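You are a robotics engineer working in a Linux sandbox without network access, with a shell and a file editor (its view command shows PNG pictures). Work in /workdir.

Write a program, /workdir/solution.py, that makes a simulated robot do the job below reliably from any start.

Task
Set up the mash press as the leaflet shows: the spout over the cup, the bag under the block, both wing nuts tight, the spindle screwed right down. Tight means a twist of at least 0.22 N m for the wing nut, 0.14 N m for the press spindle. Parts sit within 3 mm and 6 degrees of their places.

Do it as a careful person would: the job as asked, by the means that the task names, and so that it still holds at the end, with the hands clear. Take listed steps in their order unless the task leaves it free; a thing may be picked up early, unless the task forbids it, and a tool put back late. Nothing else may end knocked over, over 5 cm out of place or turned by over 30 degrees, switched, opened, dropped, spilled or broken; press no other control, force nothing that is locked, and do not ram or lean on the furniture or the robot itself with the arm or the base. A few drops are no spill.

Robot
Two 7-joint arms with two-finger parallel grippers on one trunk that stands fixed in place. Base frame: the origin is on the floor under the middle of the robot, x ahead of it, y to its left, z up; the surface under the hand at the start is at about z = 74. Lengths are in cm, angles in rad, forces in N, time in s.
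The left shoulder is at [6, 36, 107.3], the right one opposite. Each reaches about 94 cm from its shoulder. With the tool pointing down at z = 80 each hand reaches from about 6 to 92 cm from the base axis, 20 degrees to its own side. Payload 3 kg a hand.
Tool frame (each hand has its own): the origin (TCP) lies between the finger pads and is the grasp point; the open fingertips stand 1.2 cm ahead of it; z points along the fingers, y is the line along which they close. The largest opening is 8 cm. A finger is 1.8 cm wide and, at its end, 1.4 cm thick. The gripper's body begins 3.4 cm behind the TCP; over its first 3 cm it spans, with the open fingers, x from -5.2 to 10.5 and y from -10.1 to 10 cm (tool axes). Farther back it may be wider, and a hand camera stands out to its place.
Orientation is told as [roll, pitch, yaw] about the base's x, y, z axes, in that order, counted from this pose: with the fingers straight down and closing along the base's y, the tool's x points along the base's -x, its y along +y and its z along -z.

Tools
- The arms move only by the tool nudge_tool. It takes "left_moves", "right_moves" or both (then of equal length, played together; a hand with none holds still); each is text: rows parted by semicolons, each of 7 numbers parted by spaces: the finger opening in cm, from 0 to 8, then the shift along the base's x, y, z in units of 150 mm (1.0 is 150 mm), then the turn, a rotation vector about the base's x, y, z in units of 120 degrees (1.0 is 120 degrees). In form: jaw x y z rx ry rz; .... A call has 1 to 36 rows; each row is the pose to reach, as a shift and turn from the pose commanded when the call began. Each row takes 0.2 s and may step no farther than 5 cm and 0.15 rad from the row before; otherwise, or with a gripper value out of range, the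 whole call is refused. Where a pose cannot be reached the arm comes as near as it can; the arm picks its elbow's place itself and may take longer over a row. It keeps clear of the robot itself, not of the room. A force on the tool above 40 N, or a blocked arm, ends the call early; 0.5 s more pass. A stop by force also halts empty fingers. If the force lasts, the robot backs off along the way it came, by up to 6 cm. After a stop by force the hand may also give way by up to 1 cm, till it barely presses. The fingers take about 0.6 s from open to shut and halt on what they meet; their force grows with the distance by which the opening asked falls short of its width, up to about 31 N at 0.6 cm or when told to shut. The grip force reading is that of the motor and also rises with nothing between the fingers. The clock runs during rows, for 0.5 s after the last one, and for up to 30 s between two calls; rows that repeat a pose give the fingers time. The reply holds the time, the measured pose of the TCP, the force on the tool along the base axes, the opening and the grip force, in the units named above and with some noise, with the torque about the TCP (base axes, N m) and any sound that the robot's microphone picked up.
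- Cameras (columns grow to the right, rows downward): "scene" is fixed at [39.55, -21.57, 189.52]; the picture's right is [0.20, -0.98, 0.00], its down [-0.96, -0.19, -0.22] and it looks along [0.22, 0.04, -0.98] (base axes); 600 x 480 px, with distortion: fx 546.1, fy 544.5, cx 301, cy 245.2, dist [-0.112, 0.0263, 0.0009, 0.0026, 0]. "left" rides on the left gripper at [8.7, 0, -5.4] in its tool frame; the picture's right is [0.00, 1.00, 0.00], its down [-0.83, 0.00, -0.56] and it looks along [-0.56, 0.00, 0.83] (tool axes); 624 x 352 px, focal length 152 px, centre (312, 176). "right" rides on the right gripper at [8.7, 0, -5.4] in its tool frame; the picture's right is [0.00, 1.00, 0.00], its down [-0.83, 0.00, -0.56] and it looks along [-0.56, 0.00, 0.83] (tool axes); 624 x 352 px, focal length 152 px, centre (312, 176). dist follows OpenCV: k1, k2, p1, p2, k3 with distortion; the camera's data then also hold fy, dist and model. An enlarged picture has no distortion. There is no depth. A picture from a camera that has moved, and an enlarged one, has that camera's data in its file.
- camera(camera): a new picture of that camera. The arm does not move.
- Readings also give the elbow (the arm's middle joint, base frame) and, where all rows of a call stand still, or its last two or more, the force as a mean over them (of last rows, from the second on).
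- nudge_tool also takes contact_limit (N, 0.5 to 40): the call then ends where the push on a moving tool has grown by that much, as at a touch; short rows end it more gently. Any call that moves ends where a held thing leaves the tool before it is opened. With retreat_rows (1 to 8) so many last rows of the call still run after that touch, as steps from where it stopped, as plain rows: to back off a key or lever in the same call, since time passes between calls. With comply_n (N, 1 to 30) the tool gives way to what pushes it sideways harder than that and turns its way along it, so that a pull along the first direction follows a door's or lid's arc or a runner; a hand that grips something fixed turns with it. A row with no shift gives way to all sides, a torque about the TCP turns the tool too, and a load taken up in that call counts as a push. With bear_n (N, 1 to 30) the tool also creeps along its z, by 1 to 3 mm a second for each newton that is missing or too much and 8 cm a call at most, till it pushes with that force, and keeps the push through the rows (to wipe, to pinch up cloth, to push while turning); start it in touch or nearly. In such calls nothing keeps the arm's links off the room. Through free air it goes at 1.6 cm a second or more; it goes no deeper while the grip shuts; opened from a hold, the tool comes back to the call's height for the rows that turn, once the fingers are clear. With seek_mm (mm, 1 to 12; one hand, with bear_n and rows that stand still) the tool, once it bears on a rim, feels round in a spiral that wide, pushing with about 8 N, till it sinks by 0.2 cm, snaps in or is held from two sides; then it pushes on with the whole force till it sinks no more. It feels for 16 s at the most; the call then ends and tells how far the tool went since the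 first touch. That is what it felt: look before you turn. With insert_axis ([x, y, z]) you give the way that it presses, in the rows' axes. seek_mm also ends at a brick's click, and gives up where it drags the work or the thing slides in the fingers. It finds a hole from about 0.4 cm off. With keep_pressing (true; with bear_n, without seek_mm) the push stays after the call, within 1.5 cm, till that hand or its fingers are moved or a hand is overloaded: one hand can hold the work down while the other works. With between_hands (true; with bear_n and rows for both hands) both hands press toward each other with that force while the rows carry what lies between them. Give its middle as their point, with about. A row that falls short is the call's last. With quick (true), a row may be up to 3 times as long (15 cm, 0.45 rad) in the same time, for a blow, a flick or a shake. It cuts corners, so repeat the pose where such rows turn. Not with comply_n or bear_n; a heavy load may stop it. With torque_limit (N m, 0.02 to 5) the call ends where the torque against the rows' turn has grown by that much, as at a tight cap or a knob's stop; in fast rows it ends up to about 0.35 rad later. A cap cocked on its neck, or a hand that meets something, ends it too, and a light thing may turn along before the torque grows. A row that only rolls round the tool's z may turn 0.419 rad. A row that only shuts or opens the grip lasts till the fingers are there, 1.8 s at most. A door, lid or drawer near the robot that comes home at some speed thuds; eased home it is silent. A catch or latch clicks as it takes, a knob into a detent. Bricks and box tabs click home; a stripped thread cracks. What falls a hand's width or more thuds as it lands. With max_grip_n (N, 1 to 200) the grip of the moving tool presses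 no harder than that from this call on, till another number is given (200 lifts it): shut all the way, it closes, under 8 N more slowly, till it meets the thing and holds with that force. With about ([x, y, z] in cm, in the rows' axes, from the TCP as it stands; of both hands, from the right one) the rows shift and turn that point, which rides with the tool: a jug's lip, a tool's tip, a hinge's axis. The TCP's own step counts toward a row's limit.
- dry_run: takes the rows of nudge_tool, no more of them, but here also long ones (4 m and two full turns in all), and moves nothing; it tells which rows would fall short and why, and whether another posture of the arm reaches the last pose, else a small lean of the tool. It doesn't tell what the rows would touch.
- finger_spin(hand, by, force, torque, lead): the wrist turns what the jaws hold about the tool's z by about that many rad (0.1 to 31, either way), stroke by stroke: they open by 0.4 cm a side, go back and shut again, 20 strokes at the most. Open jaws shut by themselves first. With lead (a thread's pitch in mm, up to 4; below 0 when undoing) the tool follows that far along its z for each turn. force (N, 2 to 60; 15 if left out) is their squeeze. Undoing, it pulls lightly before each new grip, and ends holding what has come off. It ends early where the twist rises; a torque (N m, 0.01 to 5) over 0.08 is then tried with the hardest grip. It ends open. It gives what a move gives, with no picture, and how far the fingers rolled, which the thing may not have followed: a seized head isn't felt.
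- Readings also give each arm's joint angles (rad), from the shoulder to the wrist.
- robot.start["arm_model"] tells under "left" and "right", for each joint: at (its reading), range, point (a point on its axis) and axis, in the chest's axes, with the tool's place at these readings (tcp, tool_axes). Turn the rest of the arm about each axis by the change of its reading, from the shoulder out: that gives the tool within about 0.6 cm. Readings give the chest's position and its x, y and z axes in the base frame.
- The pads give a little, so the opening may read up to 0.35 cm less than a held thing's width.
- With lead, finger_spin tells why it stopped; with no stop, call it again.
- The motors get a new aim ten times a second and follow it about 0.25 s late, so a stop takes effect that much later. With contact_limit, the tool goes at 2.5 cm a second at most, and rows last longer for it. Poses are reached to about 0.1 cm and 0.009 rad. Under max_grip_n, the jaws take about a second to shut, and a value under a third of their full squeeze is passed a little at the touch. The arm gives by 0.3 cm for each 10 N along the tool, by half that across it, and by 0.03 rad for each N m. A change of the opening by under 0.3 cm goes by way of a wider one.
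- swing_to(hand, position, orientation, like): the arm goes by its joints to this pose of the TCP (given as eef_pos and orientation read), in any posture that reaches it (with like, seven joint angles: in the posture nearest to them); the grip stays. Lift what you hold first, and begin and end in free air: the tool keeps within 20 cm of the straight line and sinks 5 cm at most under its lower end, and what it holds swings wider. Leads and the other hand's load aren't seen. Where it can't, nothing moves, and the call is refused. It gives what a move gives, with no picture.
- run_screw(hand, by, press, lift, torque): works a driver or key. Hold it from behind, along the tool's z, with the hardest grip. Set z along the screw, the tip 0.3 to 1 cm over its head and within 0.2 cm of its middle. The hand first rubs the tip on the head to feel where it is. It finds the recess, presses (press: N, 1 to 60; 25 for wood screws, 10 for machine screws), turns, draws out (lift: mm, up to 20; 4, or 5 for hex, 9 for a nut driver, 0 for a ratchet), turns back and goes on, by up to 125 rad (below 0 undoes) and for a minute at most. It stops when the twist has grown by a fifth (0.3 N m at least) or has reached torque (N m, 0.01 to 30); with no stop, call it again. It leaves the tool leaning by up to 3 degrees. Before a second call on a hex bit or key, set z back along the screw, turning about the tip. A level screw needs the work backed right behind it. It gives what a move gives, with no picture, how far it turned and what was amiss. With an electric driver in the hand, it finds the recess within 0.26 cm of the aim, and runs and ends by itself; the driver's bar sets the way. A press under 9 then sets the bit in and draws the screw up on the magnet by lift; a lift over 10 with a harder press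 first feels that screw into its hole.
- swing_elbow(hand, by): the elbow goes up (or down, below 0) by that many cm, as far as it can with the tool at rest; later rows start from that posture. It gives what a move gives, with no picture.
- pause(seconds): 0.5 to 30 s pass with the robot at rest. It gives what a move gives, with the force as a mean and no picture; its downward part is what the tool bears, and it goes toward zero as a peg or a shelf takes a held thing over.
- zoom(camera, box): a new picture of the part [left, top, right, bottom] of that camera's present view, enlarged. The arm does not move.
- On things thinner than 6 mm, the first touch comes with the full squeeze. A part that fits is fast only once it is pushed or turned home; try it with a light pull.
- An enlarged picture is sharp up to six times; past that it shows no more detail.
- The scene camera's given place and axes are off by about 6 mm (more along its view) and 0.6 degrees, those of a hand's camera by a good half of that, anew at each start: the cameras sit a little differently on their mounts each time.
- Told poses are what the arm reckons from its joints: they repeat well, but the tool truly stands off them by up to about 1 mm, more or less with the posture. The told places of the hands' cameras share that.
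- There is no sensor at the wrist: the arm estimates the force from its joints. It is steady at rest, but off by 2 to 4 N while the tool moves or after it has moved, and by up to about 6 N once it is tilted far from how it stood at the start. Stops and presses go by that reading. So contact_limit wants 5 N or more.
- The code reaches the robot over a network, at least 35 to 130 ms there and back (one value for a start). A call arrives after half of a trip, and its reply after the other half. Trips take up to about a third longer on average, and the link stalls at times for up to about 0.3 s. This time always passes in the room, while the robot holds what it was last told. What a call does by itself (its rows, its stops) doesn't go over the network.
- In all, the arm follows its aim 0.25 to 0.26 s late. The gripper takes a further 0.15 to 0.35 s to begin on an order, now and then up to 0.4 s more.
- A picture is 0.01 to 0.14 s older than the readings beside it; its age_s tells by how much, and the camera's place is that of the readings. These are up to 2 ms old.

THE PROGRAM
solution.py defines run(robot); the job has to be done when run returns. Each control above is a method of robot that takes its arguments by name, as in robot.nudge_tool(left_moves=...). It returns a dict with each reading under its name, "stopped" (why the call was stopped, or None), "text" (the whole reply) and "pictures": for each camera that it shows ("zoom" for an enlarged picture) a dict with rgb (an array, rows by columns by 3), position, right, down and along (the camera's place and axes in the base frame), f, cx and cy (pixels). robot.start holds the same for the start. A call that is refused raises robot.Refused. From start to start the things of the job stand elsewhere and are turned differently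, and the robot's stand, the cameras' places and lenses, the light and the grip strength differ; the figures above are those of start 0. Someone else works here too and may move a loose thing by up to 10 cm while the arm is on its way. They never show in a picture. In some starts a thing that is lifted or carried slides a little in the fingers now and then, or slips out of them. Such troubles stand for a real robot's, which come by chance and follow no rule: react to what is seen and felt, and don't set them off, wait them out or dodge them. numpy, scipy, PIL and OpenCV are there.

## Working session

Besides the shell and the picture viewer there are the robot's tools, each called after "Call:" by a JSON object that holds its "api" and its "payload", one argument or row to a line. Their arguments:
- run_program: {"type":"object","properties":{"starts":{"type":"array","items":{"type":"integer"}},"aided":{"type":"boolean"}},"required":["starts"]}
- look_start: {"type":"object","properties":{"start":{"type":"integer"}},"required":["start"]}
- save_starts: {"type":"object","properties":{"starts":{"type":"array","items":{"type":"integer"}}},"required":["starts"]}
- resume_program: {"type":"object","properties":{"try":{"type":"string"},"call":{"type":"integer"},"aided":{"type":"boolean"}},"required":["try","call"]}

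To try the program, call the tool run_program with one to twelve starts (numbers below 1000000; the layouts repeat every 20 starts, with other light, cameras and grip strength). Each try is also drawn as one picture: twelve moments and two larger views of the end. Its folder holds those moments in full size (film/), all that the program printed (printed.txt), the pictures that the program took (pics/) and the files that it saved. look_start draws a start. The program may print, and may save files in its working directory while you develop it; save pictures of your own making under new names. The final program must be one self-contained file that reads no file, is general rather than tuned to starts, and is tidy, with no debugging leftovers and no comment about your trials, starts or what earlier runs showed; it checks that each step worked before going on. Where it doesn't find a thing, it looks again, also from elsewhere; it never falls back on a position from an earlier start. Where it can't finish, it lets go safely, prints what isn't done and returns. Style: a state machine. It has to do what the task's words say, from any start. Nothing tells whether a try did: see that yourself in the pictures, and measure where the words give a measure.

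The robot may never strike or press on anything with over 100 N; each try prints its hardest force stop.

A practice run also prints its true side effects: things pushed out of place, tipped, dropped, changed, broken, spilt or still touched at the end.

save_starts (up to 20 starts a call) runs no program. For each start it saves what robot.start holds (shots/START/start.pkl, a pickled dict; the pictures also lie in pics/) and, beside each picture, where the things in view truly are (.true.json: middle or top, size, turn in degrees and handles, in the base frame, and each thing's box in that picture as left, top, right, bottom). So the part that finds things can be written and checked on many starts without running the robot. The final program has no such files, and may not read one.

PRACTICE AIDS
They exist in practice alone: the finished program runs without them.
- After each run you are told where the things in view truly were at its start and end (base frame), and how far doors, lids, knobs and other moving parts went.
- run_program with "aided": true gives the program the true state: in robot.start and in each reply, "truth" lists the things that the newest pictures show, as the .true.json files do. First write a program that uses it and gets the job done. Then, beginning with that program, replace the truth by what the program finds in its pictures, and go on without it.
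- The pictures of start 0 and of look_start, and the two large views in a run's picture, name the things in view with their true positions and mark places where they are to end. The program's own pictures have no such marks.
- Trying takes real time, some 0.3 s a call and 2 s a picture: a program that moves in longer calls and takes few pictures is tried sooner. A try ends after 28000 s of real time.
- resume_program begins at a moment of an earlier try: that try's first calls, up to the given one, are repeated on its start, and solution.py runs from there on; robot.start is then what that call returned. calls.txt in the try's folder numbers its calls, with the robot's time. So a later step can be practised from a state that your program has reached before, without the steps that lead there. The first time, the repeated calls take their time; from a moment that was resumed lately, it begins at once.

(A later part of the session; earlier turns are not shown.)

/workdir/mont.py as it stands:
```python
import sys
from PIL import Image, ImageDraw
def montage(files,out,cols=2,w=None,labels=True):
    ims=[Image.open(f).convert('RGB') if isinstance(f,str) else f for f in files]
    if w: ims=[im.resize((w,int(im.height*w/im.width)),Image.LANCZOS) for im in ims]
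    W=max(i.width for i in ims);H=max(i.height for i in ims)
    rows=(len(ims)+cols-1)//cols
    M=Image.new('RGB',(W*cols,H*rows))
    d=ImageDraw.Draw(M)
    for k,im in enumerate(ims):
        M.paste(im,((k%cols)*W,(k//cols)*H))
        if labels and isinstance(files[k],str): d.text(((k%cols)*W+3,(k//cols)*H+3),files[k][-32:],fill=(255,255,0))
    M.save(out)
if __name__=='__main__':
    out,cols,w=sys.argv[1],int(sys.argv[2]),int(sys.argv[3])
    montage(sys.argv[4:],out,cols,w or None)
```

```bash
cd /workdir && cat src/60_plan.py
```

```text
# ------------------------------------------------------------------------------------ planning

PITCHES = 0.15 * np.arange(-7, 8)
LEANS = np.array([pose(turn=(roll, 0, 0)) @ pose(turn=(0, pitch, 0)) @ FINGERS_DOWN
                  for pitch, roll in product(0.1 * np.arange(-13, 14), 0.25 * np.arange(-3, 4))])
FAR = 2.0
HOVER = 6.0
STAGING_COST = 1.0


def gap_to(pieces, tool, points):
    """How near the points come to pieces that ride with the tool; FAR at the most."""
    local = (points - tool[:3, 3]) @ tool[:3, :3]
    local = local[(local[:, 2] > -10.4 - FAR) & (np.abs(local[:, 1]) < 10.2 + FAR)
                  & (np.abs(local[:, 0] - 2.85) < 8.05 + FAR) & (local[:, 2] < 1.2 + FAR)]
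    return distance(placed(pieces), local).min(initial=FAR)


def lowest(pieces, tool):
    """The height above the table of the lowest corner of boxes that ride with the tool."""
    ups = tool[..., 2, :]
    return np.min([ups @ piece.frame[:, 3] - np.abs(ups[..., :3]) @ piece.half for piece in pieces], 0) - TABLE


def detours(start, goal):
    """The stops of ways to the goal: straight, or in a curve to come in from one side."""
    yield [start, goal]
    for radius, angle, aside in product((11, 18), np.arange(12) * PI / 6, (-9, 0, 9)):
        gate = shifted(goal, radius * np.cos(angle), radius * np.sin(angle))
        bend = shifted((start + gate) / 2, *unit((gate - start)[1::-1]) * (aside, -aside))
        if all(41 < x < 86 and -52 < y < max(start[1], goal[1]) + 3 for x, y in (gate[:2], bend[:2])):
            yield [start, bend, gate, goal]


class Relief:
    """The height of what stands on the table, each thing taken 1.1 cm wider all round."""
    CORNER, CELL = np.array([0.0, -120.0]), 0.25

    def __init__(self, points):
        heights = np.zeros((520, 800), np.float32)
        np.maximum.at(heights, self.cells(points), points[:, 2] - TABLE)
        self.heights = cv2.dilate(heights, cv2.getStructuringElement(cv2.MORPH_ELLIPSE, (9, 9)))

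    def cells(self, points):
        cells = ((points[..., :2] - self.CORNER) / self.CELL).astype(int).clip(0, (519, 799))
        return cells[..., 0], cells[..., 1]

    def under(self, points):
        return self.heights[self.cells(points)]


@dataclass
class Plan:
    """One pick and place: to the thing's seat, or to a better spot on the table."""
    hand: Hand
    hold: Hold
    grasp: np.ndarray           # the stance in which the thing is gripped
    held: np.ndarray            # the thing's pose in the tool frame once it is gripped
    cost: float
    release: np.ndarray = None  # the stance in which it is let go
    seats: bool = False
    seen: np.ndarray = None     # the thing's pose in the tool frame by its outline alone
    misses: int = 0


class Planner:
    """Chooses grasps and paths for one thing, keeping clear of all the others."""

    def __init__(self, scene, thing=None):
        self.scene, self.thing = scene, thing
        self.points = scene.cloud(thing)
        self.tree = cKDTree(self.points)

    def room(self, hand, stance, pieces, load=None):
        """The joints' ease and the clearance of arm, hand and load (points in the tool frame)."""
        ease, links = hand.posture(stance)
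        tool = tool_pose(stance)
        if ease < 0.03 or lowest(pieces, tool) < 0.03:
            return -1.0, -1.0
        beside = np.minimum(self.tree.query(links, distance_upper_bound=12)[0], links[:, 2] - TABLE)
        gaps = [gap_to(pieces, tool, self.points), (beside - GIRTHS).min() / (2 + lean_of(stance))]
        if load is not None:
            gaps.append(self.tree.query(carry(tool, load), distance_upper_bound=FAR)[0].min())
        return ease, min(gaps)

    def cost(self, hand, stance, hold):
        """The risk of a stance with open fingers; endless where it is out of the question."""
        ease, gap = self.room(hand, stance, hold.gripper)
        if gap < 0.12:
            return np.inf
        return (1.5 * max(0.5 - ease, 0) + 0.5 * max(1 / gap - 1 / 1.3, 0)
                + 0.02 * abs(stance[3] - hand.bearing(tool_pose(stance)) - 0.4 * hand.sign))

    def reaches(self, hands, place):
        """Ways to grip the thing at this place, not yet checked, the plainest first."""
        plans = []
        for hold in self.thing.kind.holds:
            frame = place @ hold.frame
            slope = 0.0 if hold.by_tips else np.arcsin(np.clip(frame[2, 0], -1, 1))
            for side, pitch in product((-1, 1), PITCHES if abs(frame[2, 0]) < 0.48 else ()):
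                tool = (yawed(yaw_of(frame), *frame[:3, 3]) @ pose(turn=(0, -slope, 0))
                        @ pose(turn=(pitch, 0, 0)) @ yawed(side * PI / 2) @ FINGERS_DOWN @ pose(z=-hold.back))
                lift = max(hold.floor + 0.25 - lowest(hold.gripper[:6], tool), 0.0)
                tool[2, 3] += lift
                tool[:2, 3] += hold.by_tips * np.clip(2 * tool[2, 0], -0.28, 0.28) * tool[:2, 0]
                for skew in hold.skews if lift < (1.05 if hold.by_tips else 0.85) else ():
                    turned = yawed(skew, *frame[:2, 3]) @ pose(*-frame[:2, 3]) @ tool
                    failed = sum(np.linalg.norm((turned - other)[:3] * (8, 8, 8, 1)) < 4
                                 for other in self.thing.failures)
                    cost = hold.risk + 0.8 * (abs(pitch) + abs(slope) + abs(skew) + lift) + 0.6 * failed
                    plans += [Plan(hand, hold, hand.stance_for(turned), inverse(tool) @ place,
                                   cost + 0.3 * (hand.sign < 0)) for hand in hands]
        return sorted(plans, key=lambda plan: plan.cost)

    def grasp_cost(self, plan, place):
        """The cost of a plan with the risk of its grasp added."""
        own = carry(place, self.thing.kind.cloud)
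        cost = self.cost(plan.hand, plan.grasp, plan.hold)
        if np.isinf(cost) or gap_to(plan.hold.gripper, tool_pose(plan.grasp), own) < 0.1:
            return np.inf
        if plan.hand.posture(shifted(plan.grasp, z=HOVER))[0] < 0:
            return np.inf
        return plan.cost + cost

    def best_release(self, plan, places, most_lean):
        """The cost and the stance of the best way to put the held thing at one of these places."""
        options = [(np.inf, None)]
        for place in places:
            stance = plan.hand.stance_for(place @ inverse(plan.held))
            if lean_of(stance) < most_lean and plan.hand.posture(shifted(stance, z=HOVER))[0] > 0:
                options.append((self.cost(plan.hand, stance, plan.hold) + lean_of(stance), stance))
        return min(options, key=lambda option: option[0])

    def direct(self, hand, place, limit=np.inf):
        """The best plan that takes the thing from this place to its seat, if any is below limit."""
        seat = self.scene.seat_of(self.thing) @ pose(z=self.thing.drop)
        step = {"pan": 2 * PI, "beam": PI}.get(self.thing.name, PI / 16)
        seats = [seat @ yawed(yaw) for yaw in np.arange(0, 2 * PI, step)]
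        best, known = None, {}
        for plan in self.reaches([hand], place):
            if plan.hold.seats and plan.cost < limit and (cost := self.grasp_cost(plan, place)) < limit:
                key = (plan.held[:3, 2:] if len(seats) > 2 else plan.held).round(2).tobytes()
                if key not in known:
                    known[key] = self.best_release(plan, seats, 0.85)
                cost += known[key][0] + 4 * max(plan.held[0, 2] - 0.2, 0)   # its foot is to stay in view
                if cost < limit:
                    limit = cost
                    best = replace(plan, cost=limit, release=known[key][1], seats=True)
        return best

    def spots(self, hand, start):
        """Free spots on the table within easy reach of this and the right hand, the best first."""
        grid = np.array(list(product(range(44, 66, 2), range(-50 if hand.sign > 0 else -20, 14, 2))), float)
        free = cKDTree(self.points[:, :2]).query(grid)[0]
        merit = np.minimum(free, 13) - 0.06 * np.linalg.norm(grid - start, axis=1)
        merit -= 0.1 * np.abs(grid[:, 0] - 54)
        spots = []
        for spot in grid[np.argsort(-merit)]:
            if all(np.linalg.norm(spot - other) > 7 for other in spots):
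                spots.append(spot)
        return spots[:5]

    def attitudes(self, plan):
        """The best ways to set the held thing down, as (cost, its pose over the table's origin).

        A fallen thing is to be turned till it settles by itself as it rests, or else at least some
        of the way; failing that, it is only moved to where it can be gripped better.
        """
        kind = self.thing.kind
        tools = tool_pose(plan.grasp)[None] if kind.rests(self.thing.place) else LEANS
        places = tools @ plan.held
        points = carry_each(places, kind.cloud)
        bottoms = points[..., 2].min(axis=1)
        falls = np.maximum(bottoms - TABLE + 0.45 - lowest(plan.hold.gripper, tools), 0.0)
        after = np.abs(kind.tipped(places))
        costs = 3 * after + 1.5 * (after > 0.45) + 1.5 * falls + (PI - tilt_of(tools)) ** 2
        return [(costs[k], pose(*-points[k, :, :2].mean(axis=0), TABLE + falls[k] - bottoms[k]) @ places[k])
                for k in np.argsort(costs)[:2] if falls[k] < 2.5]

    def staged(self, plan, lying, right):
        """The plan with a spot added to set the thing down, from which the right hand can go on."""
        kind, best = self.thing.kind, replace(plan, cost=99.0)
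        for spot in self.spots(plan.hand, plan.grasp[:2]):
            moved = [yawed(yaw, *spot) @ lying for yaw in np.arange(12) * PI / 6]
            moved = [place for place in moved
                     if self.tree.query(carry(place, kind.cloud), distance_upper_bound=FAR)[0].min() > 1.5]
            for places in [[place] for place in moved] if kind.period_at(lying) else [moved]:
                cost, release = self.best_release(plan, places, 1.5)
                cost += plan.cost
                if cost < best.cost and kind.rests(self.thing.place):
                    onward = self.direct(right, kind.settled(places[0]), best.cost - cost)
                    cost += onward.cost if onward else np.inf
                if cost < best.cost:
                    best = replace(plan, cost=cost, release=release)
            if best.release is not None:
                return best
        return None

    def plan(self, hands):
        """The best next pick and place for the thing; None if there is none."""
        right, place = hands[0], self.thing.place
        direct = self.direct(right, place) if abs(self.thing.kind.tipped(place)) < 0.13 else None
        if direct and direct.cost < STAGING_COST + 0.6:
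            return direct
        options = []
        for plan in self.reaches(hands, place):
            if len(options) < 6 or plan.cost < options[5][0].cost:
                if np.isfinite(cost := self.grasp_cost(plan, place)):
                    options += [(replace(plan, cost=cost + more), lying) for more, lying in self.attitudes(plan)]
                    options.sort(key=lambda option: option[0].cost)
        for plan, lying in options[:6]:
            if staged := self.staged(plan, lying, right):
                return direct if direct and direct.cost < staged.cost + STAGING_COST else staged
        return direct

    def path(self, hand, goal, held=None):
        """Stances that lead to the goal; None if there is no way."""
        start, pieces = hand.stance, gripper(max(hand.jaw, hand.width))
        load = None if held is None else carry(held, self.thing.kind.skin)
        low = [] if held is None else self.low_ways(start, goal, pieces, load)
        for floor, gap, choice in ((2.0, 1.0, low), (7.0, 1.5, self.high_ways(hand, start, goal))):
            for ways in choice:
                if all(self.passable(hand, stance, pieces, load, floor, gap)
                       for stance in between(ways, 2.0, 0.2)):
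                    return [*ways, goal]
        return None

    def passable(self, hand, stance, pieces, load, floor, gap):
        tool = tool_pose(stance)
        bottom = lowest(pieces, tool) if load is None else carry(tool, load)[:, 2].min() - TABLE
        return bottom > floor and self.room(hand, stance, pieces, load)[1] > gap

    @staticmethod
    def high_ways(hand, start, goal):
        """Ways up, across and down, the lowest first."""
        middle = stance_at(*hand.shoulder[:2] + 56 * unit((start + goal)[:2] / 2 - hand.shoulder[:2]),
                           0.0, (start[3] + goal[3]) / 2)
        for stops, height in product(([start, goal], [start, middle, goal]), TABLE + np.arange(10, 39, 4)):
            yield [np.r_[stop[:2], max(stop[2], height), stop[3:]] for stop in stops]

    def low_ways(self, start, goal, pieces, load):
        """Ways on which a load stays low and over bare table; where a fall does least harm first."""
        relief, body = Relief(self.points), np.vstack([load, skin(pieces, 1.5)[0]])
        options = []
        for stops in detours(start * (1, 1, 0, 1, 1, 1), goal * (1, 1, 0, 1, 1, 1)):
            ways = np.array([stops[0], *between(stops, 2.0, 0.13)])
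            points = np.array([carry(tool_pose(stance), body) for stance in ways])
            ground = relief.under(points)
            for floor in (3.0, 8.0, 14.0):
                need = TABLE + (np.maximum(ground + 2.0, floor) - points[..., 2]).max(axis=1)
                need = np.maximum(ndimage.maximum_filter1d(need, 3), np.r_[start[2], 0 * need[2:], goal[2]])
                heights = np.minimum(np.maximum.accumulate(need), np.maximum.accumulate(need[::-1])[::-1])
                fall = heights + points[:, :len(load), 2].min(axis=1) - TABLE
                harm = np.where(ground[:, :len(load)].max(axis=1) > 0, 3 * fall + 5, fall)
                rows = 1 + np.abs(np.diff(heights, prepend=start[2])) / 4
                rows[-1] += (heights[-1] - goal[2]) / 4
                options.append((harm @ rows, np.c_[ways[:, :2], heights, ways[:, 3:]]))
        return [ways for _, ways in sorted(options, key=lambda option: option[0])]
```

```bash
cd /workdir && cat src/70_job.py; cat hooks.py
```

```text
# ------------------------------------------------------------------------------------- the job

State = Enum("State", "SURVEY CHOOSE SEARCH EXAMINE PLAN APPROACH GRIP CARRY SET_DOWN SEAT INSPECT SCREW "
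                      "FINISH END")

# Stances from which the hands overlook the table: x, y, yaw, pitch.
TOURS = {
    "left": [(50, 14, 0.0, 0.25), (72, 8, -0.3, 0.0), (64, 14, -1.57, 0.1), (66, 10, -3.0, 0.2)],
    "right": [(50, -32, 0.0, 0.25), (66, -66, -0.2, 0.0), (76, -46, 0.0, 0.0), (74, -18, 0.3, 0.1),
              (64, -28, 1.57, 0.0), (72, -38, 3.0, 0.15), (62, -22, -1.3, 0.0)],
}
# Where to aim beside a seat after one miss, after two, and so on.
ASIDE = [(0.0, 0.0)] + [(radius * np.cos(angle), radius * np.sin(angle))
                        for radius in (0.13, 0.28) for angle in np.arange(6) * PI / 3]
SAGS = (0.0, 0.5, 1.0)      # how far down in the fingers to look for a part that was carried
FOUR_SIDES = (np.arange(4) - 1) * PI / 2
MAX_SETBACKS = 12
TOUCH = 7.0


class Job:
    """The state machine: each state is a method that returns the next state."""

    def __init__(self, robot):
        self.link = Link(robot)
        self.hands = self.right, self.left = Hand(self.link, "right"), Hand(self.link, "left")
        self.scene = Scene()
        self.part = self.step = None
        self.tours = 0

    def run(self):
        state = State.SURVEY
        while state is not State.END:
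            state = getattr(self, state.name.lower())()

    def setback(self, why, state):
        """Goes on in that state, unless this part has had its share of trouble."""
        print(f"{self.part.name}: {why}")
        self.part.setbacks += 1
        return state if self.part.setbacks <= MAX_SETBACKS else State.FINISH

    def withdraw(self, hand, x, y):
        """Takes the empty hand to a place high over its own side."""
        goal = stance_at(x, -y * hand.sign, TABLE + 38)
        if not hand.is_at(goal, 2.0):
            here = hand.stance
            path = self.scene.known() and Planner(self.scene).path(hand, goal)
            hand.move(*path or [shifted(here, z=max(goal[2] - here[2], 0)), goal])

    def untwist(self, hand):
        """A shoulder that has wound up is brought back before it meets the end of its range."""
        if abs(hand.reading("joint angles")[0]) > 1.9:
            self.withdraw(hand, 56, 36)
            hand.unwind()

    def park(self, hand):
        self.untwist(hand)
        self.withdraw(hand, 34, 50)

    def travel(self, hand, goal, held=None):
        """Takes the hand to the goal over all that is on the table; tells whether it got there."""
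        self.park(self.right if hand is self.left else self.left)
        if held is None:
            self.untwist(hand)
        hand.lift_elbow()
        path = Planner(self.scene, None if held is None else self.part).path(hand, goal, held)
        if not path or hand.move(*path[:-1]):
            return False
        if not hand.is_at(goal):
            hand.lift_elbow()
            hand.move(goal)
        return hand.is_at(goal)

    def look_round(self, hand, place, height, points=None, turns=(-0.5, 1.1), back=0.0):
        """Pictures from several sides, with the hand that high up and that far back from the place."""
        yaws, views = hand.bearing(place) + hand.sign * np.array(turns), []
        if abs(yaws[0] - hand.stance[3]) > abs(yaws[-1] - hand.stance[3]):
            yaws = yaws[::-1]
        for yaw in yaws:
            reach = (place - yawed(yaw) @ pose(back))[:2, 3] - hand.shoulder[:2]
            x, y = hand.shoulder[:2] + unit(reach) * np.clip(np.linalg.norm(reach), 30, 74)
            if self.travel(hand, stance_at(x, y, TABLE + height, yaw)):
                views.append(hand.look(points))
        return views

    def tour(self, hand):
        """Pictures of the hand's side of the table; each tour takes them from other places."""
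        x0, y0, z0, yaw0 = ((0, 0, 32, 0.0), (-4, 5, 33, 0.3), (-3, -5, 35, -0.3))[self.tours % 3]
        views = []
        for x, y, yaw, pitch in TOURS[hand.side]:
            hand.move(stance_at(x + x0, y + y0, TABLE + z0, yaw + yaw0, pitch), step=4.8)
            views.append(hand.look())
        if hand.white is None:
            hand.white = table_grey(views)
        return views

    def gauge_press(self, views):
        """Measures the press from all round, and by it how the cameras sit on the hands."""
        press = self.scene.press
        for slack in (0.8, 0.5):
            press.place = refine(views[self.right], press.kind, press.place, (), slack, mount_of=self.right)
        close = self.look_round(self.right, press.place, STUD_TIP + 7, carry(press.place, press.kind.skin),
                                FOUR_SIDES)
        press.place = refine(views[self.right] + close, press.kind, press.place, (), 0.2, mount_of=self.right)
        for slack in (0.8, 0.5):
            refine(views[self.left], press.kind, press.place, (), slack, FIXED, mount_of=self.left)

    def survey(self):
        """Finds all that is not yet seated."""
        views = {}
        for hand, other in ((self.left, self.right), (self.right, self.left)):
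            self.park(other)
            if self.scene.known():
                self.park(hand)
            views[hand] = self.tour(hand)
        self.tours += 1
        if self.scene.press.place is None:
            if not self.scene.find(self.scene.press, views[self.right]):
                return State.SURVEY if self.tours < 3 else State.FINISH
            self.gauge_press(views)
        for part in self.scene.parts:
            if not part.done:
                part.place = None
        self.scene.find_all(views[self.right] + views[self.left])
        return State.CHOOSE

    def choose(self):
        self.part = next((part for part in self.scene.parts if not part.done), None)
        if self.part is None:
            return State.FINISH
        if self.part.place is None:
            print(f"{self.part.name}: not found on the table")
            return State.INSPECT
        return State.PLAN if self.part.kind.rests(self.part.place) else State.EXAMINE

    def locate(self, close):
        """Looks for the part from four sides of where it was last known to be."""
        part = self.part
        middle = carry(part.place, part.kind.skin).mean(axis=0)
        frame = middle + (part.kind.size / 2 + 2) * np.vstack([np.eye(3), -np.eye(3)]) if close else None
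        views = self.look_round(self.left if middle[1] > 8 else self.right, pose(*middle),
                                24 if close else 27, frame, FOUR_SIDES, back=10)
        return len(views) > 1 and self.scene.find(part, views, LIKELY if close else SURE, CLEAR)

    def search(self):
        if not self.locate(close=False):
            return State.SURVEY
        return State.PLAN if self.part.kind.rests(self.part.place) else State.EXAMINE

    def examine(self):
        """Takes close pictures of a part that has fallen, to tell exactly how it lies."""
        return State.PLAN if self.locate(close=True) else self.setback("cannot make it out", State.SURVEY)

    def plan(self):
        self.step = Planner(self.scene, self.part).plan(self.hands)
        return State.APPROACH if self.step else self.setback("no way to grip it", State.SURVEY)

    def approach(self):
        """Takes the open hand over the part, and looks whether and where exactly it lies."""
        part, step, hand = self.part, self.step, self.step.hand
        hand.jaw = step.hold.opening
        if not self.travel(hand, shifted(step.grasp, z=HOVER)):
            part.failures.append(tool_pose(step.grasp))
            return self.setback("could not get over it", State.SEARCH)
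        views, others = [hand.look(carry(part.place, part.kind.halo_and_skin))], self.scene.solids(part)
        merit, place = confirmed(views, part.kind, refine(views, part.kind, part.place, others, 0.8), others)
        if merit < LIKELY:
            return self.setback("it is not where it was", State.SEARCH)
        step.grasp = stance_of(place @ inverse(part.place) @ tool_pose(step.grasp), step.grasp[3])
        part.place = place
        if np.isinf(Planner(self.scene, part).grasp_cost(step, place)):
            return self.setback("no room for the fingers", State.PLAN)
        return State.GRIP

    def in_fingers(self, expected, sags=(0.0,), around=np.zeros((0, 3))):
        """The held part's pose in the tool frame by its outline, and the picture that shows it."""
        part, hand, others = self.part, self.step.hand, self.scene.solids(self.part)
        part.place = hand.tool @ expected
        view = hand.look(np.vstack([carry(part.place, part.kind.halo_and_skin), around]))
        fits = {sag: refine([view], part.kind, pose(z=-sag) @ part.place, others, 0.3, IN_FINGERS, hand.tool)
                for sag in sags}
        sag = max(sags, key=lambda sag: edge_match([view], part.kind, fits[sag], others) - 0.1 * sag)
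        return inverse(hand.tool) @ fits[sag], view

    def grip(self):
        """Lowers the fingers round the part, shuts them and notes how it looks in them."""
        part, step, hand = self.part, self.step, self.step.hand
        hand.lift_elbow()
        if not hand.move(shifted(step.grasp, z=HOVER - 0.5), shifted(step.grasp, z=2.5), contact_limit=TOUCH):
            hand.move(step.grasp, step=0.3, contact_limit=TOUCH)
        if hand.is_at(step.grasp):
            hand.set_jaw(0.0, max_grip_n=step.hold.force)
            if hand.holds(step.hold):
                step.seen, _ = self.in_fingers(step.held)
                return State.CARRY
            hand.set_jaw(step.hold.opening)
        part.failures.append(tool_pose(step.grasp))
        hand.move(shifted(hand.aim, z=HOVER))
        return self.setback("could not grip it", State.SEARCH)

    def carry(self):
        part, step, hand = self.part, self.step, self.step.hand
        height = part.mouth - part.drop + 2.5 if step.seats else 2.0
        arrived = self.travel(hand, shifted(step.release, z=height), step.held)
        if not hand.holds(step.hold):
            return self.lost()
        if not arrived:
            return self.put_back("could not carry it over")
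        return State.SEAT if step.seats else State.SET_DOWN

    def lost(self):
        """A part that slips out over its seat may have fallen into it."""
        part, hand = self.part, self.step.hand
        part.place = pose(*(hand.tool @ self.step.held)[:2, 3], TABLE)
        hand.set_jaw(self.step.hold.opening)
        over_seat = np.linalg.norm((part.place - self.scene.seat_of(part))[:2, 3]) < 3
        return self.setback("it slipped from the fingers", State.INSPECT if over_seat else State.SEARCH)

    def put_back(self, why):
        """Sends the held part back to where it was taken; failing that, it goes down right here."""
        step = self.step
        print(f"{self.part.name}: {why}")
        self.part.failures.append(tool_pose(step.grasp))
        if step.release is step.grasp:
            step.release = np.r_[step.hand.stance[:2], step.grasp[2], step.hand.stance[3:]]
            return State.SET_DOWN
        step.release, step.seats = step.grasp, False
        return State.CARRY

    def let_go(self, back=0.0):
        """Opens the fingers and draws them up, and that far back along themselves."""
        hand = self.step.hand
        hand.set_jaw(self.step.hold.opening)
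        self.part.place = hand.tool @ self.step.held
        hand.move(shifted(hand.aim, *1.5 * UP - back * hand.tool[:3, 2]), step=0.75)

    def set_down(self):
        hand = self.step.hand
        hand.lift_elbow()
        hand.move(shifted(self.step.release, z=-0.2), step=0.3, contact_limit=TOUCH)
        self.let_go(back=2.0)
        return self.setback("set down to be gripped anew", State.SEARCH)

    def sight(self):
        """The held part's pose in the tool frame, as it may have slid; measures a loose guide anew."""
        part, step, guide = self.part, self.step, self.part.guide
        if guide is self.scene.press:
            seen, _ = self.in_fingers(step.seen, SAGS)
        else:
            seen, view = self.in_fingers(step.seen, SAGS, carry(guide.place, guide.kind.skin))
            guide.place = refine([view], guide.kind, guide.place, self.scene.solids(guide), 0.2, SLIDING)
        slid = np.linalg.norm(carry(seen, part.kind.skin) - carry(step.seen, part.kind.skin), axis=1).max()
        return seen @ inverse(step.seen) @ step.held if slid > (0.55 if part.thread else 0.3) else step.held

    def seat(self):
        """Lowers the held part home by touch; after a miss it rises to aim a little aside."""
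        part, step, hand = self.part, self.step, self.step.hand
        hand.lift_elbow()
        held, seat = self.sight(), self.scene.seat_of(part)
        turn = yaw_of(inverse(seat) @ hand.tool @ held)
        turn -= wrap(turn, part.kind.period) if part.keyed else 0.0
        goal = shifted(stance_of(seat @ yawed(turn) @ inverse(held), hand.stance[3]), *ASIDE[step.misses])
        hand.move(shifted(goal, z=part.mouth + 1.6))
        hand.move(shifted(goal, z=part.mouth + 0.7), step=0.25, contact_limit=TOUCH)
        hand.move(shifted(goal, z=part.drop - part.press_on), step=0.25, contact_limit=TOUCH)
        caught = goal[2] + part.caught
        if part.thread and hand.stance[2] > caught and hand.holds(step.hold) and hand.feel_in():
            caught += 0.3
        if hand.stance[2] < caught and hand.holds(step.hold):
            self.let_go()
            return State.INSPECT
        if hand.holds(step.hold):
            hand.move(np.r_[hand.aim[:2], goal[2] + part.mouth + 2.0, hand.aim[3:]], step=0.6)
        if not hand.holds(step.hold):
            return self.lost()
        step.misses += 1
        tries = 3 if part.thread else len(ASIDE)
        return State.SEAT if step.misses < tries else self.put_back("it does not go in")

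    def inspect(self):
        """Looks whether the part sits in its seat, and for a screw, how far down it is."""
        part, kind = self.part, self.part.kind
        seat, others = self.scene.seat_of(part), self.scene.solids(part)
        rises = spaced(0.0, part.mouth, 0.6)
        points = np.vstack([carry(seat @ pose(z=rise), kind.halo_and_skin) for rise in rises])
        views = self.look_round(self.right, seat, max(points[:, 2].max() - TABLE, STUD_TIP + 1) + 3, points)
        yaws = [0.0] if part.keyed else kind.yaws(seat)
        place = likeliest(views, kind, [seat @ yawed(yaw, z=rise) for yaw, rise in product(yaws, rises)],
                          others, 0.15)
        if part.name == "pan":
            place = by_accent(views, kind, place, others)
        if part.name != "bag":      # in the barrel it shows no edges that could be measured
            place = refine(views, kind, place, others, 0.4, IN_SEAT)
        if belief(views, kind, place, others) < LIKELY:
            return self.setback("it is not in its seat", State.SURVEY if part.place is None else State.SEARCH)
        error = inverse(seat) @ place
        part.place = place if kind.period else place @ yawed(-yaw_of(place))
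        if part.thread and error[2, 3] < part.caught:
            if not part.tight:
                return State.SCREW
            if error[2, 3] > 0.35:
                part.tight = False
                return self.setback("it is not right down", State.SCREW)
        elif (np.hypot(*error[:2, 3]) > 0.3 or error[2, 3] > 0.35 or tilt_of(error) > 0.07
              or part.keyed and abs(yaw_of(error)) > 0.07):
            return self.setback("it sits askew", State.PLAN)
        part.done = True
        return State.CHOOSE

    def screw(self):
        """Turns the part by half turns, gripping anew for each, till it is tight."""
        part, hand, thread = self.part, self.right, self.part.thread
        lowest_grip = self.scene.seat_of(part) @ thread.hold.frame
        grip = part.place @ thread.hold.frame
        last, floor = hand.bearing(grip) - 0.7, lowest_grip[2, 3]
        stance = stance_at(*lowest_grip[:2, 3], np.clip(grip[2, 3], floor, floor + part.drop),
                           last + (yaw_of(grip) + PI / 2 - last) % PI)
        hand.jaw = thread.hold.opening
        if (not self.travel(hand, shifted(stance, z=4)) or hand.move(shifted(stance, z=1), contact_limit=TOUCH)
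                or hand.move(stance, step=0.25, contact_limit=TOUCH)):
            return self.setback("could not get the fingers round it", State.INSPECT)
        for _ in range(24):
            if stance[3] < last + 0.3:
                hand.set_jaw(thread.hold.opening)
                stance[3] += PI
                hand.roll_to(stance)
            hand.set_jaw(0.0, max_grip_n=thread.hold.force)
            if not hand.holds(thread.hold):
                break
            stance[2:4] = max(stance[2] - thread.pitch * (stance[3] - last) / (2 * PI), floor), last
            if hand.roll_to(stance, torque_limit=0.3):
                stance[3] = hand.aim[3]
                part.tight = self.tighten(stance, thread.torque)
                if part.tight:
                    break
        hand.set_jaw(thread.hold.opening)
        hand.move(shifted(hand.aim, z=4))
        return State.INSPECT if part.tight else self.setback("it did not get tight", State.INSPECT)

    def tighten(self, stance, torque):
        """Turns the stance on in small steps till the twist is there; tells whether it came."""
        for _ in range(15):
            if self.right.twist() > torque:
                return True
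            stance[3] -= 0.06
            self.right.roll_to(stance)
        return False

    def finish(self):
        for hand in self.hands:
            self.park(hand)
        left = [part.name for part in self.scene.parts if not part.done]
        print("Not done: " + ", ".join(left) if left else "The press is set up.")
        return State.END


def run(robot):
    Job(robot).run()


# ================= DEV HOOKS =================
import pickle, os, time, json, sys
np.set_printoptions(precision=2, suppress=True, linewidth=200)
def vec(P): return np.r_[P[:3,3],np.degrees(Rotation.from_matrix(P[:3,:3]).as_rotvec())]
_print=print; LOG=open('log.txt','w') if 'runs' in os.getcwd() else None
def log(*a):
    if LOG: _print(*a,file=LOG,flush=True)
def print(*a):
    log(*a)
    if not str(a[0]).startswith((' ','==')) and 'gripped anew' not in str(a[0]): _print(*a)
class Spy:
    def __init__(s,robot,n=0): s.r=robot; s.start=robot.start; s.Refused=robot.Refused; s.n=n; s.truth=None
    def __getattr__(s,name):
        def f(**k):
            r=getattr(s.r,name)(**k); s.n+=1
            if r.get('truth') is not None: s.truth=r['truth']
            if name=='nudge_tool':
                h='left' if 'left_moves' in k else 'right'; rows=k[h+'_moves'].count(';')+1
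                extra=[l for l in r['text'].split('\n') if not l.startswith(('time','left_','right_','chest','left joints','right joints','stopped'))]
                log(f"   #{s.n} t={r['time']:.0f} {h[0]} n{rows} p={r[h+'_eef_pos']} o={r[h+'_orientation']} F={r[h+'_ft_force']} Tz={r[h+'_ft_torque'][2]} w={r[h+'_gripper_width']} el={r[h+'_elbow'][2]:.0f} q1={r[h+'_joint angles'][0]:.1f} q5={r[h+'_joint angles'][4]:.1f}",(r['stopped'] or '')[:110],*extra)
            elif name in('swing_elbow','swing_to'): log(f"   #{s.n} elbow {name} {r[k['hand']+'_elbow']} q5={r[k['hand']+'_joint angles'][4]:.1f}",r['stopped'])
            return r
        return f
VIEWS=[]; JOB=[None]
_look=Hand.look
def look(self,points=None):
    v=_look(self,points); spy=self.link.robot
    VIEWS.append(dict(n=spy.n,side=self.side,tool=v.tool,width=self.width,rgb=cv2.imencode('.png',v.rgb.astype(np.uint8))[1],focal=v.focal,centre=v.centre,told=v.told,truth=spy.truth))
    v.n=spy.n
    return v
Hand.look=look
NAMES={'cup':'drip cup','pan':'drip pan','barrel':'perforated barrel','bag':'cassava mash bag','block':'pressing block','beam':'cross beam','nut':'wing nut','spindle':'press spindle'}
MID={'cup':(0,0,1.8),'pan':(-1.7,0,1),'barrel':(0,0,3.25),'bag':(0,0,2.6),'block':(0,0,1.75),'beam':(0,0,1.4),'nut':(0,0,1.2),'spindle':(0,0,5)}
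def vs_truth(place):
    job=JOB[0]; c=carry(place,np.array(MID[job.part.name],float)); T=[t for t in job.link.robot.truth or [] if t['name']==NAMES[job.part.name]]
    if not T: return f'{c} tilt {np.degrees(tilt_of(place)):.1f}'
    t=min(T,key=lambda t:np.linalg.norm(t['centre']-c)); return f"{c} tilt {np.degrees(tilt_of(place)):.1f} | true {t['centre']} yaw {t['yaw']} tilt {t['tilt']} err {c-t['centre']}"
_belief=belief
def belief(views,kind,place,screens=()):
    b=_belief(views,kind,place,screens); who=sys._getframe(1).f_code.co_name; who=sys._getframe(2).f_code.co_name if who=='confirmed' else who
    if who in('approach','inspect'): print(f'   belief {b:.2f} edge {edge_match(views,kind,place,screens):.2f} colour {colour_match(views,kind,place,screens):.2f} spill {spill(views,kind,place,screens):.2f} views',[v.n for v in views])
    if who=='inspect': print('   seen',vs_truth(place),'off seat',vec(inverse(JOB[0].scene.seat_of(JOB[0].part))@place))
    if who in('search','hunt') and JOB[0].part and kind is JOB[0].part.kind and b>.47: print(f'   {who} {b:.2f}',vs_truth(place))
    return b
_inf=Job.in_fingers
def in_fingers(self,expected,*a):
    seen,v=_inf(self,expected,*a); k=self.part.kind
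    slid=np.linalg.norm(carry(seen,k.skin)-carry(expected,k.skin),axis=1).max()
    print('   held',vs_truth(v.tool@self.step.held),('slid' if expected is self.step.seen else 'bias')+f' {slid:.2f} change',vec(inverse(expected)@seen)); return seen,v
Job.in_fingers=in_fingers
def snapshot(job,state):
    st=job.part and job.step and dict(vars(job.step),hand=job.step.hand.side,hold=job.part.kind.holds.index(job.step.hold) if job.step.hold in job.part.kind.holds else None)
    return dict(n=job.link.robot.n,state=state.name,tours=job.tours,part=job.part and job.scene.parts.index(job.part),step=st,
        hands={h.side:(h.mount,h.white,h.jaw) for h in job.hands},
        things=[{k:getattr(t,k) for k in('place','tight','done','setbacks')}|dict(failures=list(t.failures)) for t in job.scene.things])
def restore(job,s):
    job.tours=s['tours']; job.part=None if s['part'] is None else job.scene.parts[s['part']]
    for h in job.hands: h.mount,h.white,h.jaw=s['hands'][h.side]; h.aim=h.stance
    for t,d in zip(job.scene.things,s['things']): vars(t).update(d)
    if s['step'] and s['step']['hold'] is not None:
        job.step=Plan(**dict(s['step'],hand=job.right if s['step']['hand']=='right' else job.left,hold=job.part.kind.holds[s['step']['hold']]))
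    return State[s['state']]
SNAPS=[]
def do(job,state):
    SNAPS.append(snapshot(job,state)); pickle.dump(SNAPS,open('snaps.pkl','wb'))
    print(f"== {state.name} {job.part.name if job.part else ''} @{job.link.robot.n} t={job.link.reply['time']:.0f}")
    t0=time.process_time(); nxt=getattr(job,state.name.lower())()
    if state is State.SURVEY: print('   found',[(t.name,None if t.place is None else vec(t.place)[[0,1,5]].round(1).tolist()) for t in job.scene.things],'\n   press',vec(job.scene.press.place) if job.scene.press.place is not None else None,'mount',vec(job.right.mount),f'cpu {time.process_time()-t0:.1f}')
    if state is State.PLAN and job.step: p=job.step; print(f"   plan {p.hand.side} hold {job.part.kind.holds.index(p.hold)} cost {p.cost:.1f} grasp {p.grasp} release {p.release} seats {p.seats} tipped {job.part.kind.tipped(job.part.place):.2f}>{job.part.kind.tipped(tool_pose(p.release)@p.held):.2f} cpu {time.process_time()-t0:.1f}")
    if state in(State.APPROACH,State.SEARCH,State.EXAMINE) and job.part.place is not None: print('   place',vs_truth(job.part.place),f'cpu {time.process_time()-t0:.1f}')
    if state is State.SEAT and job.part.guide.name!='press': print('   guide',vec(job.part.guide.place))
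    return nxt
def toss(job,rng):
    """turn a resting part over and let it fall at a free spot"""
    P=Planner(job.scene,job.part); kind=job.part.kind; want=rng.uniform(1.1,1.7)
    for plan in sorted(P.reaches(job.hands,job.part.place),key=lambda p:p.cost-1.5*min(lean_of(p.grasp),.6)):
        if not np.isfinite(P.grasp_cost(plan,job.part.place)): continue
        places=LEANS@plan.held
        if job.part.name=='beam': places=places[np.abs(places[:,2,1])<.3]
        lying=places[np.argmin(np.abs(np.abs(kind.tipped(places))-want))]; pts=carry(lying,kind.cloud); lying=pose(*-pts.mean(0)[:2],TABLE+rng.uniform(2,5)-pts[:,2].min())@lying
        for spot in P.spots(plan.hand,plan.grasp[:2]):
            c,rel=P.best_release(plan,[yawed(y,*spot)@lying for y in rng.uniform(0,7,8)],1.5)
            if rel is not None:
                job.step=replace(plan,release=rel); st=State.APPROACH
                while st in(State.APPROACH,State.GRIP,State.CARRY,State.SET_DOWN): st=do(job,st)
                return st
    return State.PLAN
def dropping(job,rng,chance):
    """open the fingers somewhere along a carry, once a part"""
    travel=job.travel; done=set()
    def f(hand,goal,held=None):
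        if held is None or job.part in done or not job.step.seats or job.part.name not in chance or rng.random()>chance[job.part.name]: return travel(hand,goal,held)
        done.add(job.part); job.park(job.left); hand.lift_elbow(); path=Planner(job.scene,job.part).path(hand,goal,held)
        if not path: return False
        rows=between([hand.aim,*path],4.0,0.13); k=int(rng.uniform(.3,1)*len(rows)); hand.play(rows[:k])
        print(f'DEV drop {job.part.name} at row {k}/{len(rows)}',(hand.tool@held)[:3,3]); hand.set_jaw(job.step.hold.opening); hand.move(shifted(hand.aim,z=3)); hand.set_jaw(0.0); return False
    job.travel=f
def run(robot):
    spy=Spy(robot); state=State.SURVEY
    cfg=json.load(open('/workdir/dev.json')); number=int(os.getcwd().split('start')[-1]); rng=np.random.default_rng(number); cfg.update(cfg.get(str(number),{}))
    if robot.start['time']>0.5:
        old=pickle.load(open(f"/workdir/runs/{cfg['try']}/snaps.pkl",'rb')); s=[s for s in old if s['n']==cfg['call']][cfg.get('which',0)]
        spy.n=cfg['call']; spy.start=pickle.load(open(f"/workdir/runs/{cfg['try']}/first.pkl",'rb'))
        job=Job(spy); job.link.call('pause',seconds=0.5); state=restore(job,s); state=State[cfg.get('state',state.name)]
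    else: job=Job(spy)
    JOB[0]=job; pickle.dump(spy.start,open('first.pkl','wb'))
    if 'drop' in cfg: dropping(job,rng,cfg['drop'])
    try:
        if 'mess' in cfg:
            do(job,State.SURVEY)
            for k in cfg['mess']:
                job.part=job.scene.parts[k]; job.step=None
                if job.part.place is None: continue
                state=toss(job,rng); job.part.setbacks=6; first=None
                while state not in(State.FINISH,State.INSPECT) and not(state is State.PLAN and job.part.kind.rests(job.part.place)):
                    state=State.INSPECT if state is State.CHOOSE and job.part.place is None else do(job,State.EXAMINE if state is State.CHOOSE else state)
                    if state is State.PLAN and first is None: first=vs_truth(job.part.place)
                print(f'MESS {job.part.name} {state.name} setbacks {job.part.setbacks-6}\n  first',first,'\n  last ',None if job.part.place is None else vs_truth(job.part.place))
            state=State.FINISH
        while state is not State.END and [state.name,job.part and job.part.name]!=cfg.get('stop'): state=do(job,state)
    finally: pickle.dump(VIEWS,open('views.pkl','wb'))
```

```bash
cd /workdir && cat t_hunt.py devlib.py ed.py build.sh; ls runs | tail -30
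```

```text
from devlib import *
import sys
cases=[('037_start12',1,(56,62),55),('037_start12',1,(56,86),55),('037_start9',1,(62,70),61),('037_start9',1,(62,92),61),('038_start12',3,(144,150),142),('038_start12',3,(144,172),142),('038_start12',3,(246,256),246),('038_start17',7,(277,284),275),('038_start17',7,(277,306),275),('038_start19',5,(172,177),170)]
if len(sys.argv)>1: cases=[cases[int(a)] for a in sys.argv[1:]]
NAMES={'cup':'drip cup','pan':'drip pan','barrel':'perforated barrel','bag':'cassava mash bag','block':'pressing block','beam':'cross beam','nut':'wing nut','spindle':'press spindle'}
ims=[]
for run,k,(a,b),n in cases:
    V,S,H=load_run(run); sc,s=scene_at(S,n); part=sc.parts[k]; views=[V[m] for m in V if a<=m<=b]; scr=sc.solids(part)
    t=time.time(); R=sorted(hunt(views,part.kind,scr),key=lambda r:-r[0])
    print(run,part.name,len(views),f'{time.time()-t:.0f}s',[(t['centre'],t['yaw'],t['tilt']) for v in views[-1:] for t in v.log['truth'] or [] if t['name']==NAMES[part.name]], 'rest',[round(m,2) for m,p in search(views,part.kind,scr)])
    for m,p in R[:3]: print('   ',round(m,2),carry(p,part.kind.skin).mean(0),round(np.degrees(tilt_of(p))))
    if R:
        p=R[0][1]; c=carry(p,part.kind.skin).mean(0)
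        ims+=[crop(v,[(part.kind,p,scr)],c,part.kind.size*.8+1,300) for v in nearest_views(views,c,(),2)]
stack(ims,4).save('tmp/v.png')
import pickle,glob,time,sys,os,types
from PIL import Image, ImageDraw
from mont import montage
for f in sorted(glob.glob('/workdir/src/*.py')): exec(compile(open(f).read(),f,'exec'))
np.set_printoptions(precision=2,suppress=True,linewidth=170)
STARTS=list(range(20))
def true_pose(t):
    n=t['name']; x,y,z=t['centre']; a=np.radians(t['yaw'])
    if n=='drip cup': return 'cup',yawed(0,x,y,z-1.8)
    if n=='perforated barrel': return 'barrel',yawed(0,x,y,z-3.3)
    if n=='cassava mash bag': return 'bag',yawed(a,x,y,z-2.6)
    if n=='pressing block': return 'block',yawed(0,x,y,z-1.8)
    if n=='cross beam': return 'beam',yawed(a-PI/2,x,y,z-1.4)
    if n=='wing nut': return 'nut',yawed(a,x,y,z-1.2)
    if n=='drip pan': return 'pan',yawed(a+PI/2,x,y,z-1.0)@pose(1.7)
    if n=='press spindle': return 'spindle',yawed(a,x,y,z)@pose(turn=(np.radians(t['tilt']),0,0))@pose(z=-5)
    return n,yawed(a,x,y,z)
def load(run):
    L=pickle.load(open(f'/workdir/runs/{run}/log.pkl','rb'))
    H={s:types.SimpleNamespace(side=s,mount=np.eye(4),white=None) for s in('left','right')}; V=[];T={}
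    for l in L:
        h=H[l['hand']]; h.tool=l['tool']; h.width=l['width']; v=View(l,h); v.log=l; V.append(v)
        for t in l.get('truth') or []: T[t['name'],tuple(t['centre'])]=true_pose(t)
    return H,V,list(T.values())
def draw(v,items,scale=1):
    im=Image.fromarray(v.rgb.astype(np.uint8)); im=im.resize((int(im.width*scale),int(im.height*scale)),Image.BICUBIC); d=ImageDraw.Draw(im)
    for kind,P,*rest in items:
        t=Trace(v,KINDS[kind] if isinstance(kind,str) else kind,P,rest[0] if rest else ())
        for u,w in (t.pixels+.5)*scale: d.rectangle((u-.5,w-.5,u+.5,w+.5),fill=(0,255,0))
    return im
def vec(P): return np.r_[P[:3,3],np.degrees(Rotation.from_matrix(P[:3,:3]).as_rotvec())]
def loadc(k):
    H,V,T=load(f'020_start{k}')
    for h in H.values(): h.white=table_grey([v for v in V if v.hand is h])
    P,H['left'].mount,H['right'].mount=pickle.load(open(f'/workdir/tmp/cal{k}.pkl','rb'))
    return H,V,T,P
def crop(v,items,c,r,size=460):
    m=v.project(np.array(c,float)); rp=r*v.scale(np.array(c,float)); s=size/(2*rp)
    return draw(v,items,s).crop(tuple(int(x*s) for x in (*(m-rp),*(m+rp))))
def fake_link(k=0):
    st=pickle.load(open(f'/workdir/shots/{k}/start.pkl','rb'))
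    return Link(types.SimpleNamespace(start=st))
def load_run(run):
    """views, snaps and hands of a dev run"""
    L=pickle.load(open(f'/workdir/runs/{run}/views.pkl','rb')); S=pickle.load(open(f'/workdir/runs/{run}/snaps.pkl','rb'))
    H={s:types.SimpleNamespace(side=s,mount=S[-1]['hands'][s][0],white=S[-1]['hands'][s][1]) for s in('left','right')}; V={}
    for l in L:
        h=H[l['side']]; h.tool=l['tool']; h.width=l['width']; t=l['told']
        v=View(dict(rgb=l['rgb'] if l['rgb'].ndim==3 else cv2.imdecode(l['rgb'],1),f=l['focal'],cx=l['centre'][0]+.5,cy=l['centre'][1]+.5,position=t[:3,3],right=t[:3,0],down=t[:3,1],along=t[:3,2]),h); v.log=l; v.n=l['n']; V[l['n']]=v
    return V,S,H
def scene_at(S,n,which=0):
    s=[s for s in S if s['n']==n][which]; sc=Scene()
    for t,d in zip(sc.things,s['things']): vars(t).update(d)
    return sc,s
def stack(ims,cols=1):
    w=max(i.width for i in ims); h=max(i.height for i in ims); o=Image.new('RGB',(w*cols,h*-(-len(ims)//cols)))
    for k,i in enumerate(ims): o.paste(i,(k%cols*w,k//cols*h))
    return o
def sub(f,a,b,n=1):
    f='/workdir/src/'+f; s=open(f).read(); assert s.count(a)==n,(f,a,s.count(a)); open(f,'w').write(s.replace(a,b))
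#!/bin/bash
cd /workdir; cat src/*.py > solution.py; [ "$1" = dev ] && cat hooks.py >> solution.py; python -c "import solution" && wc -l solution.py
038_start7
038_start8
038_start9
039_start9
040_start9
041_start9
042_start9
043_start20
043_start21
043_start22
043_start23
043_start24
043_start25
044_start0
045_start31
045_start32
045_start35
045_start36
045_start37
045_start39
045_start42
045_start45
046_start40
046_start41
046_start44
046_start46
046_start47
046_start49
046_start53
046_start54
```

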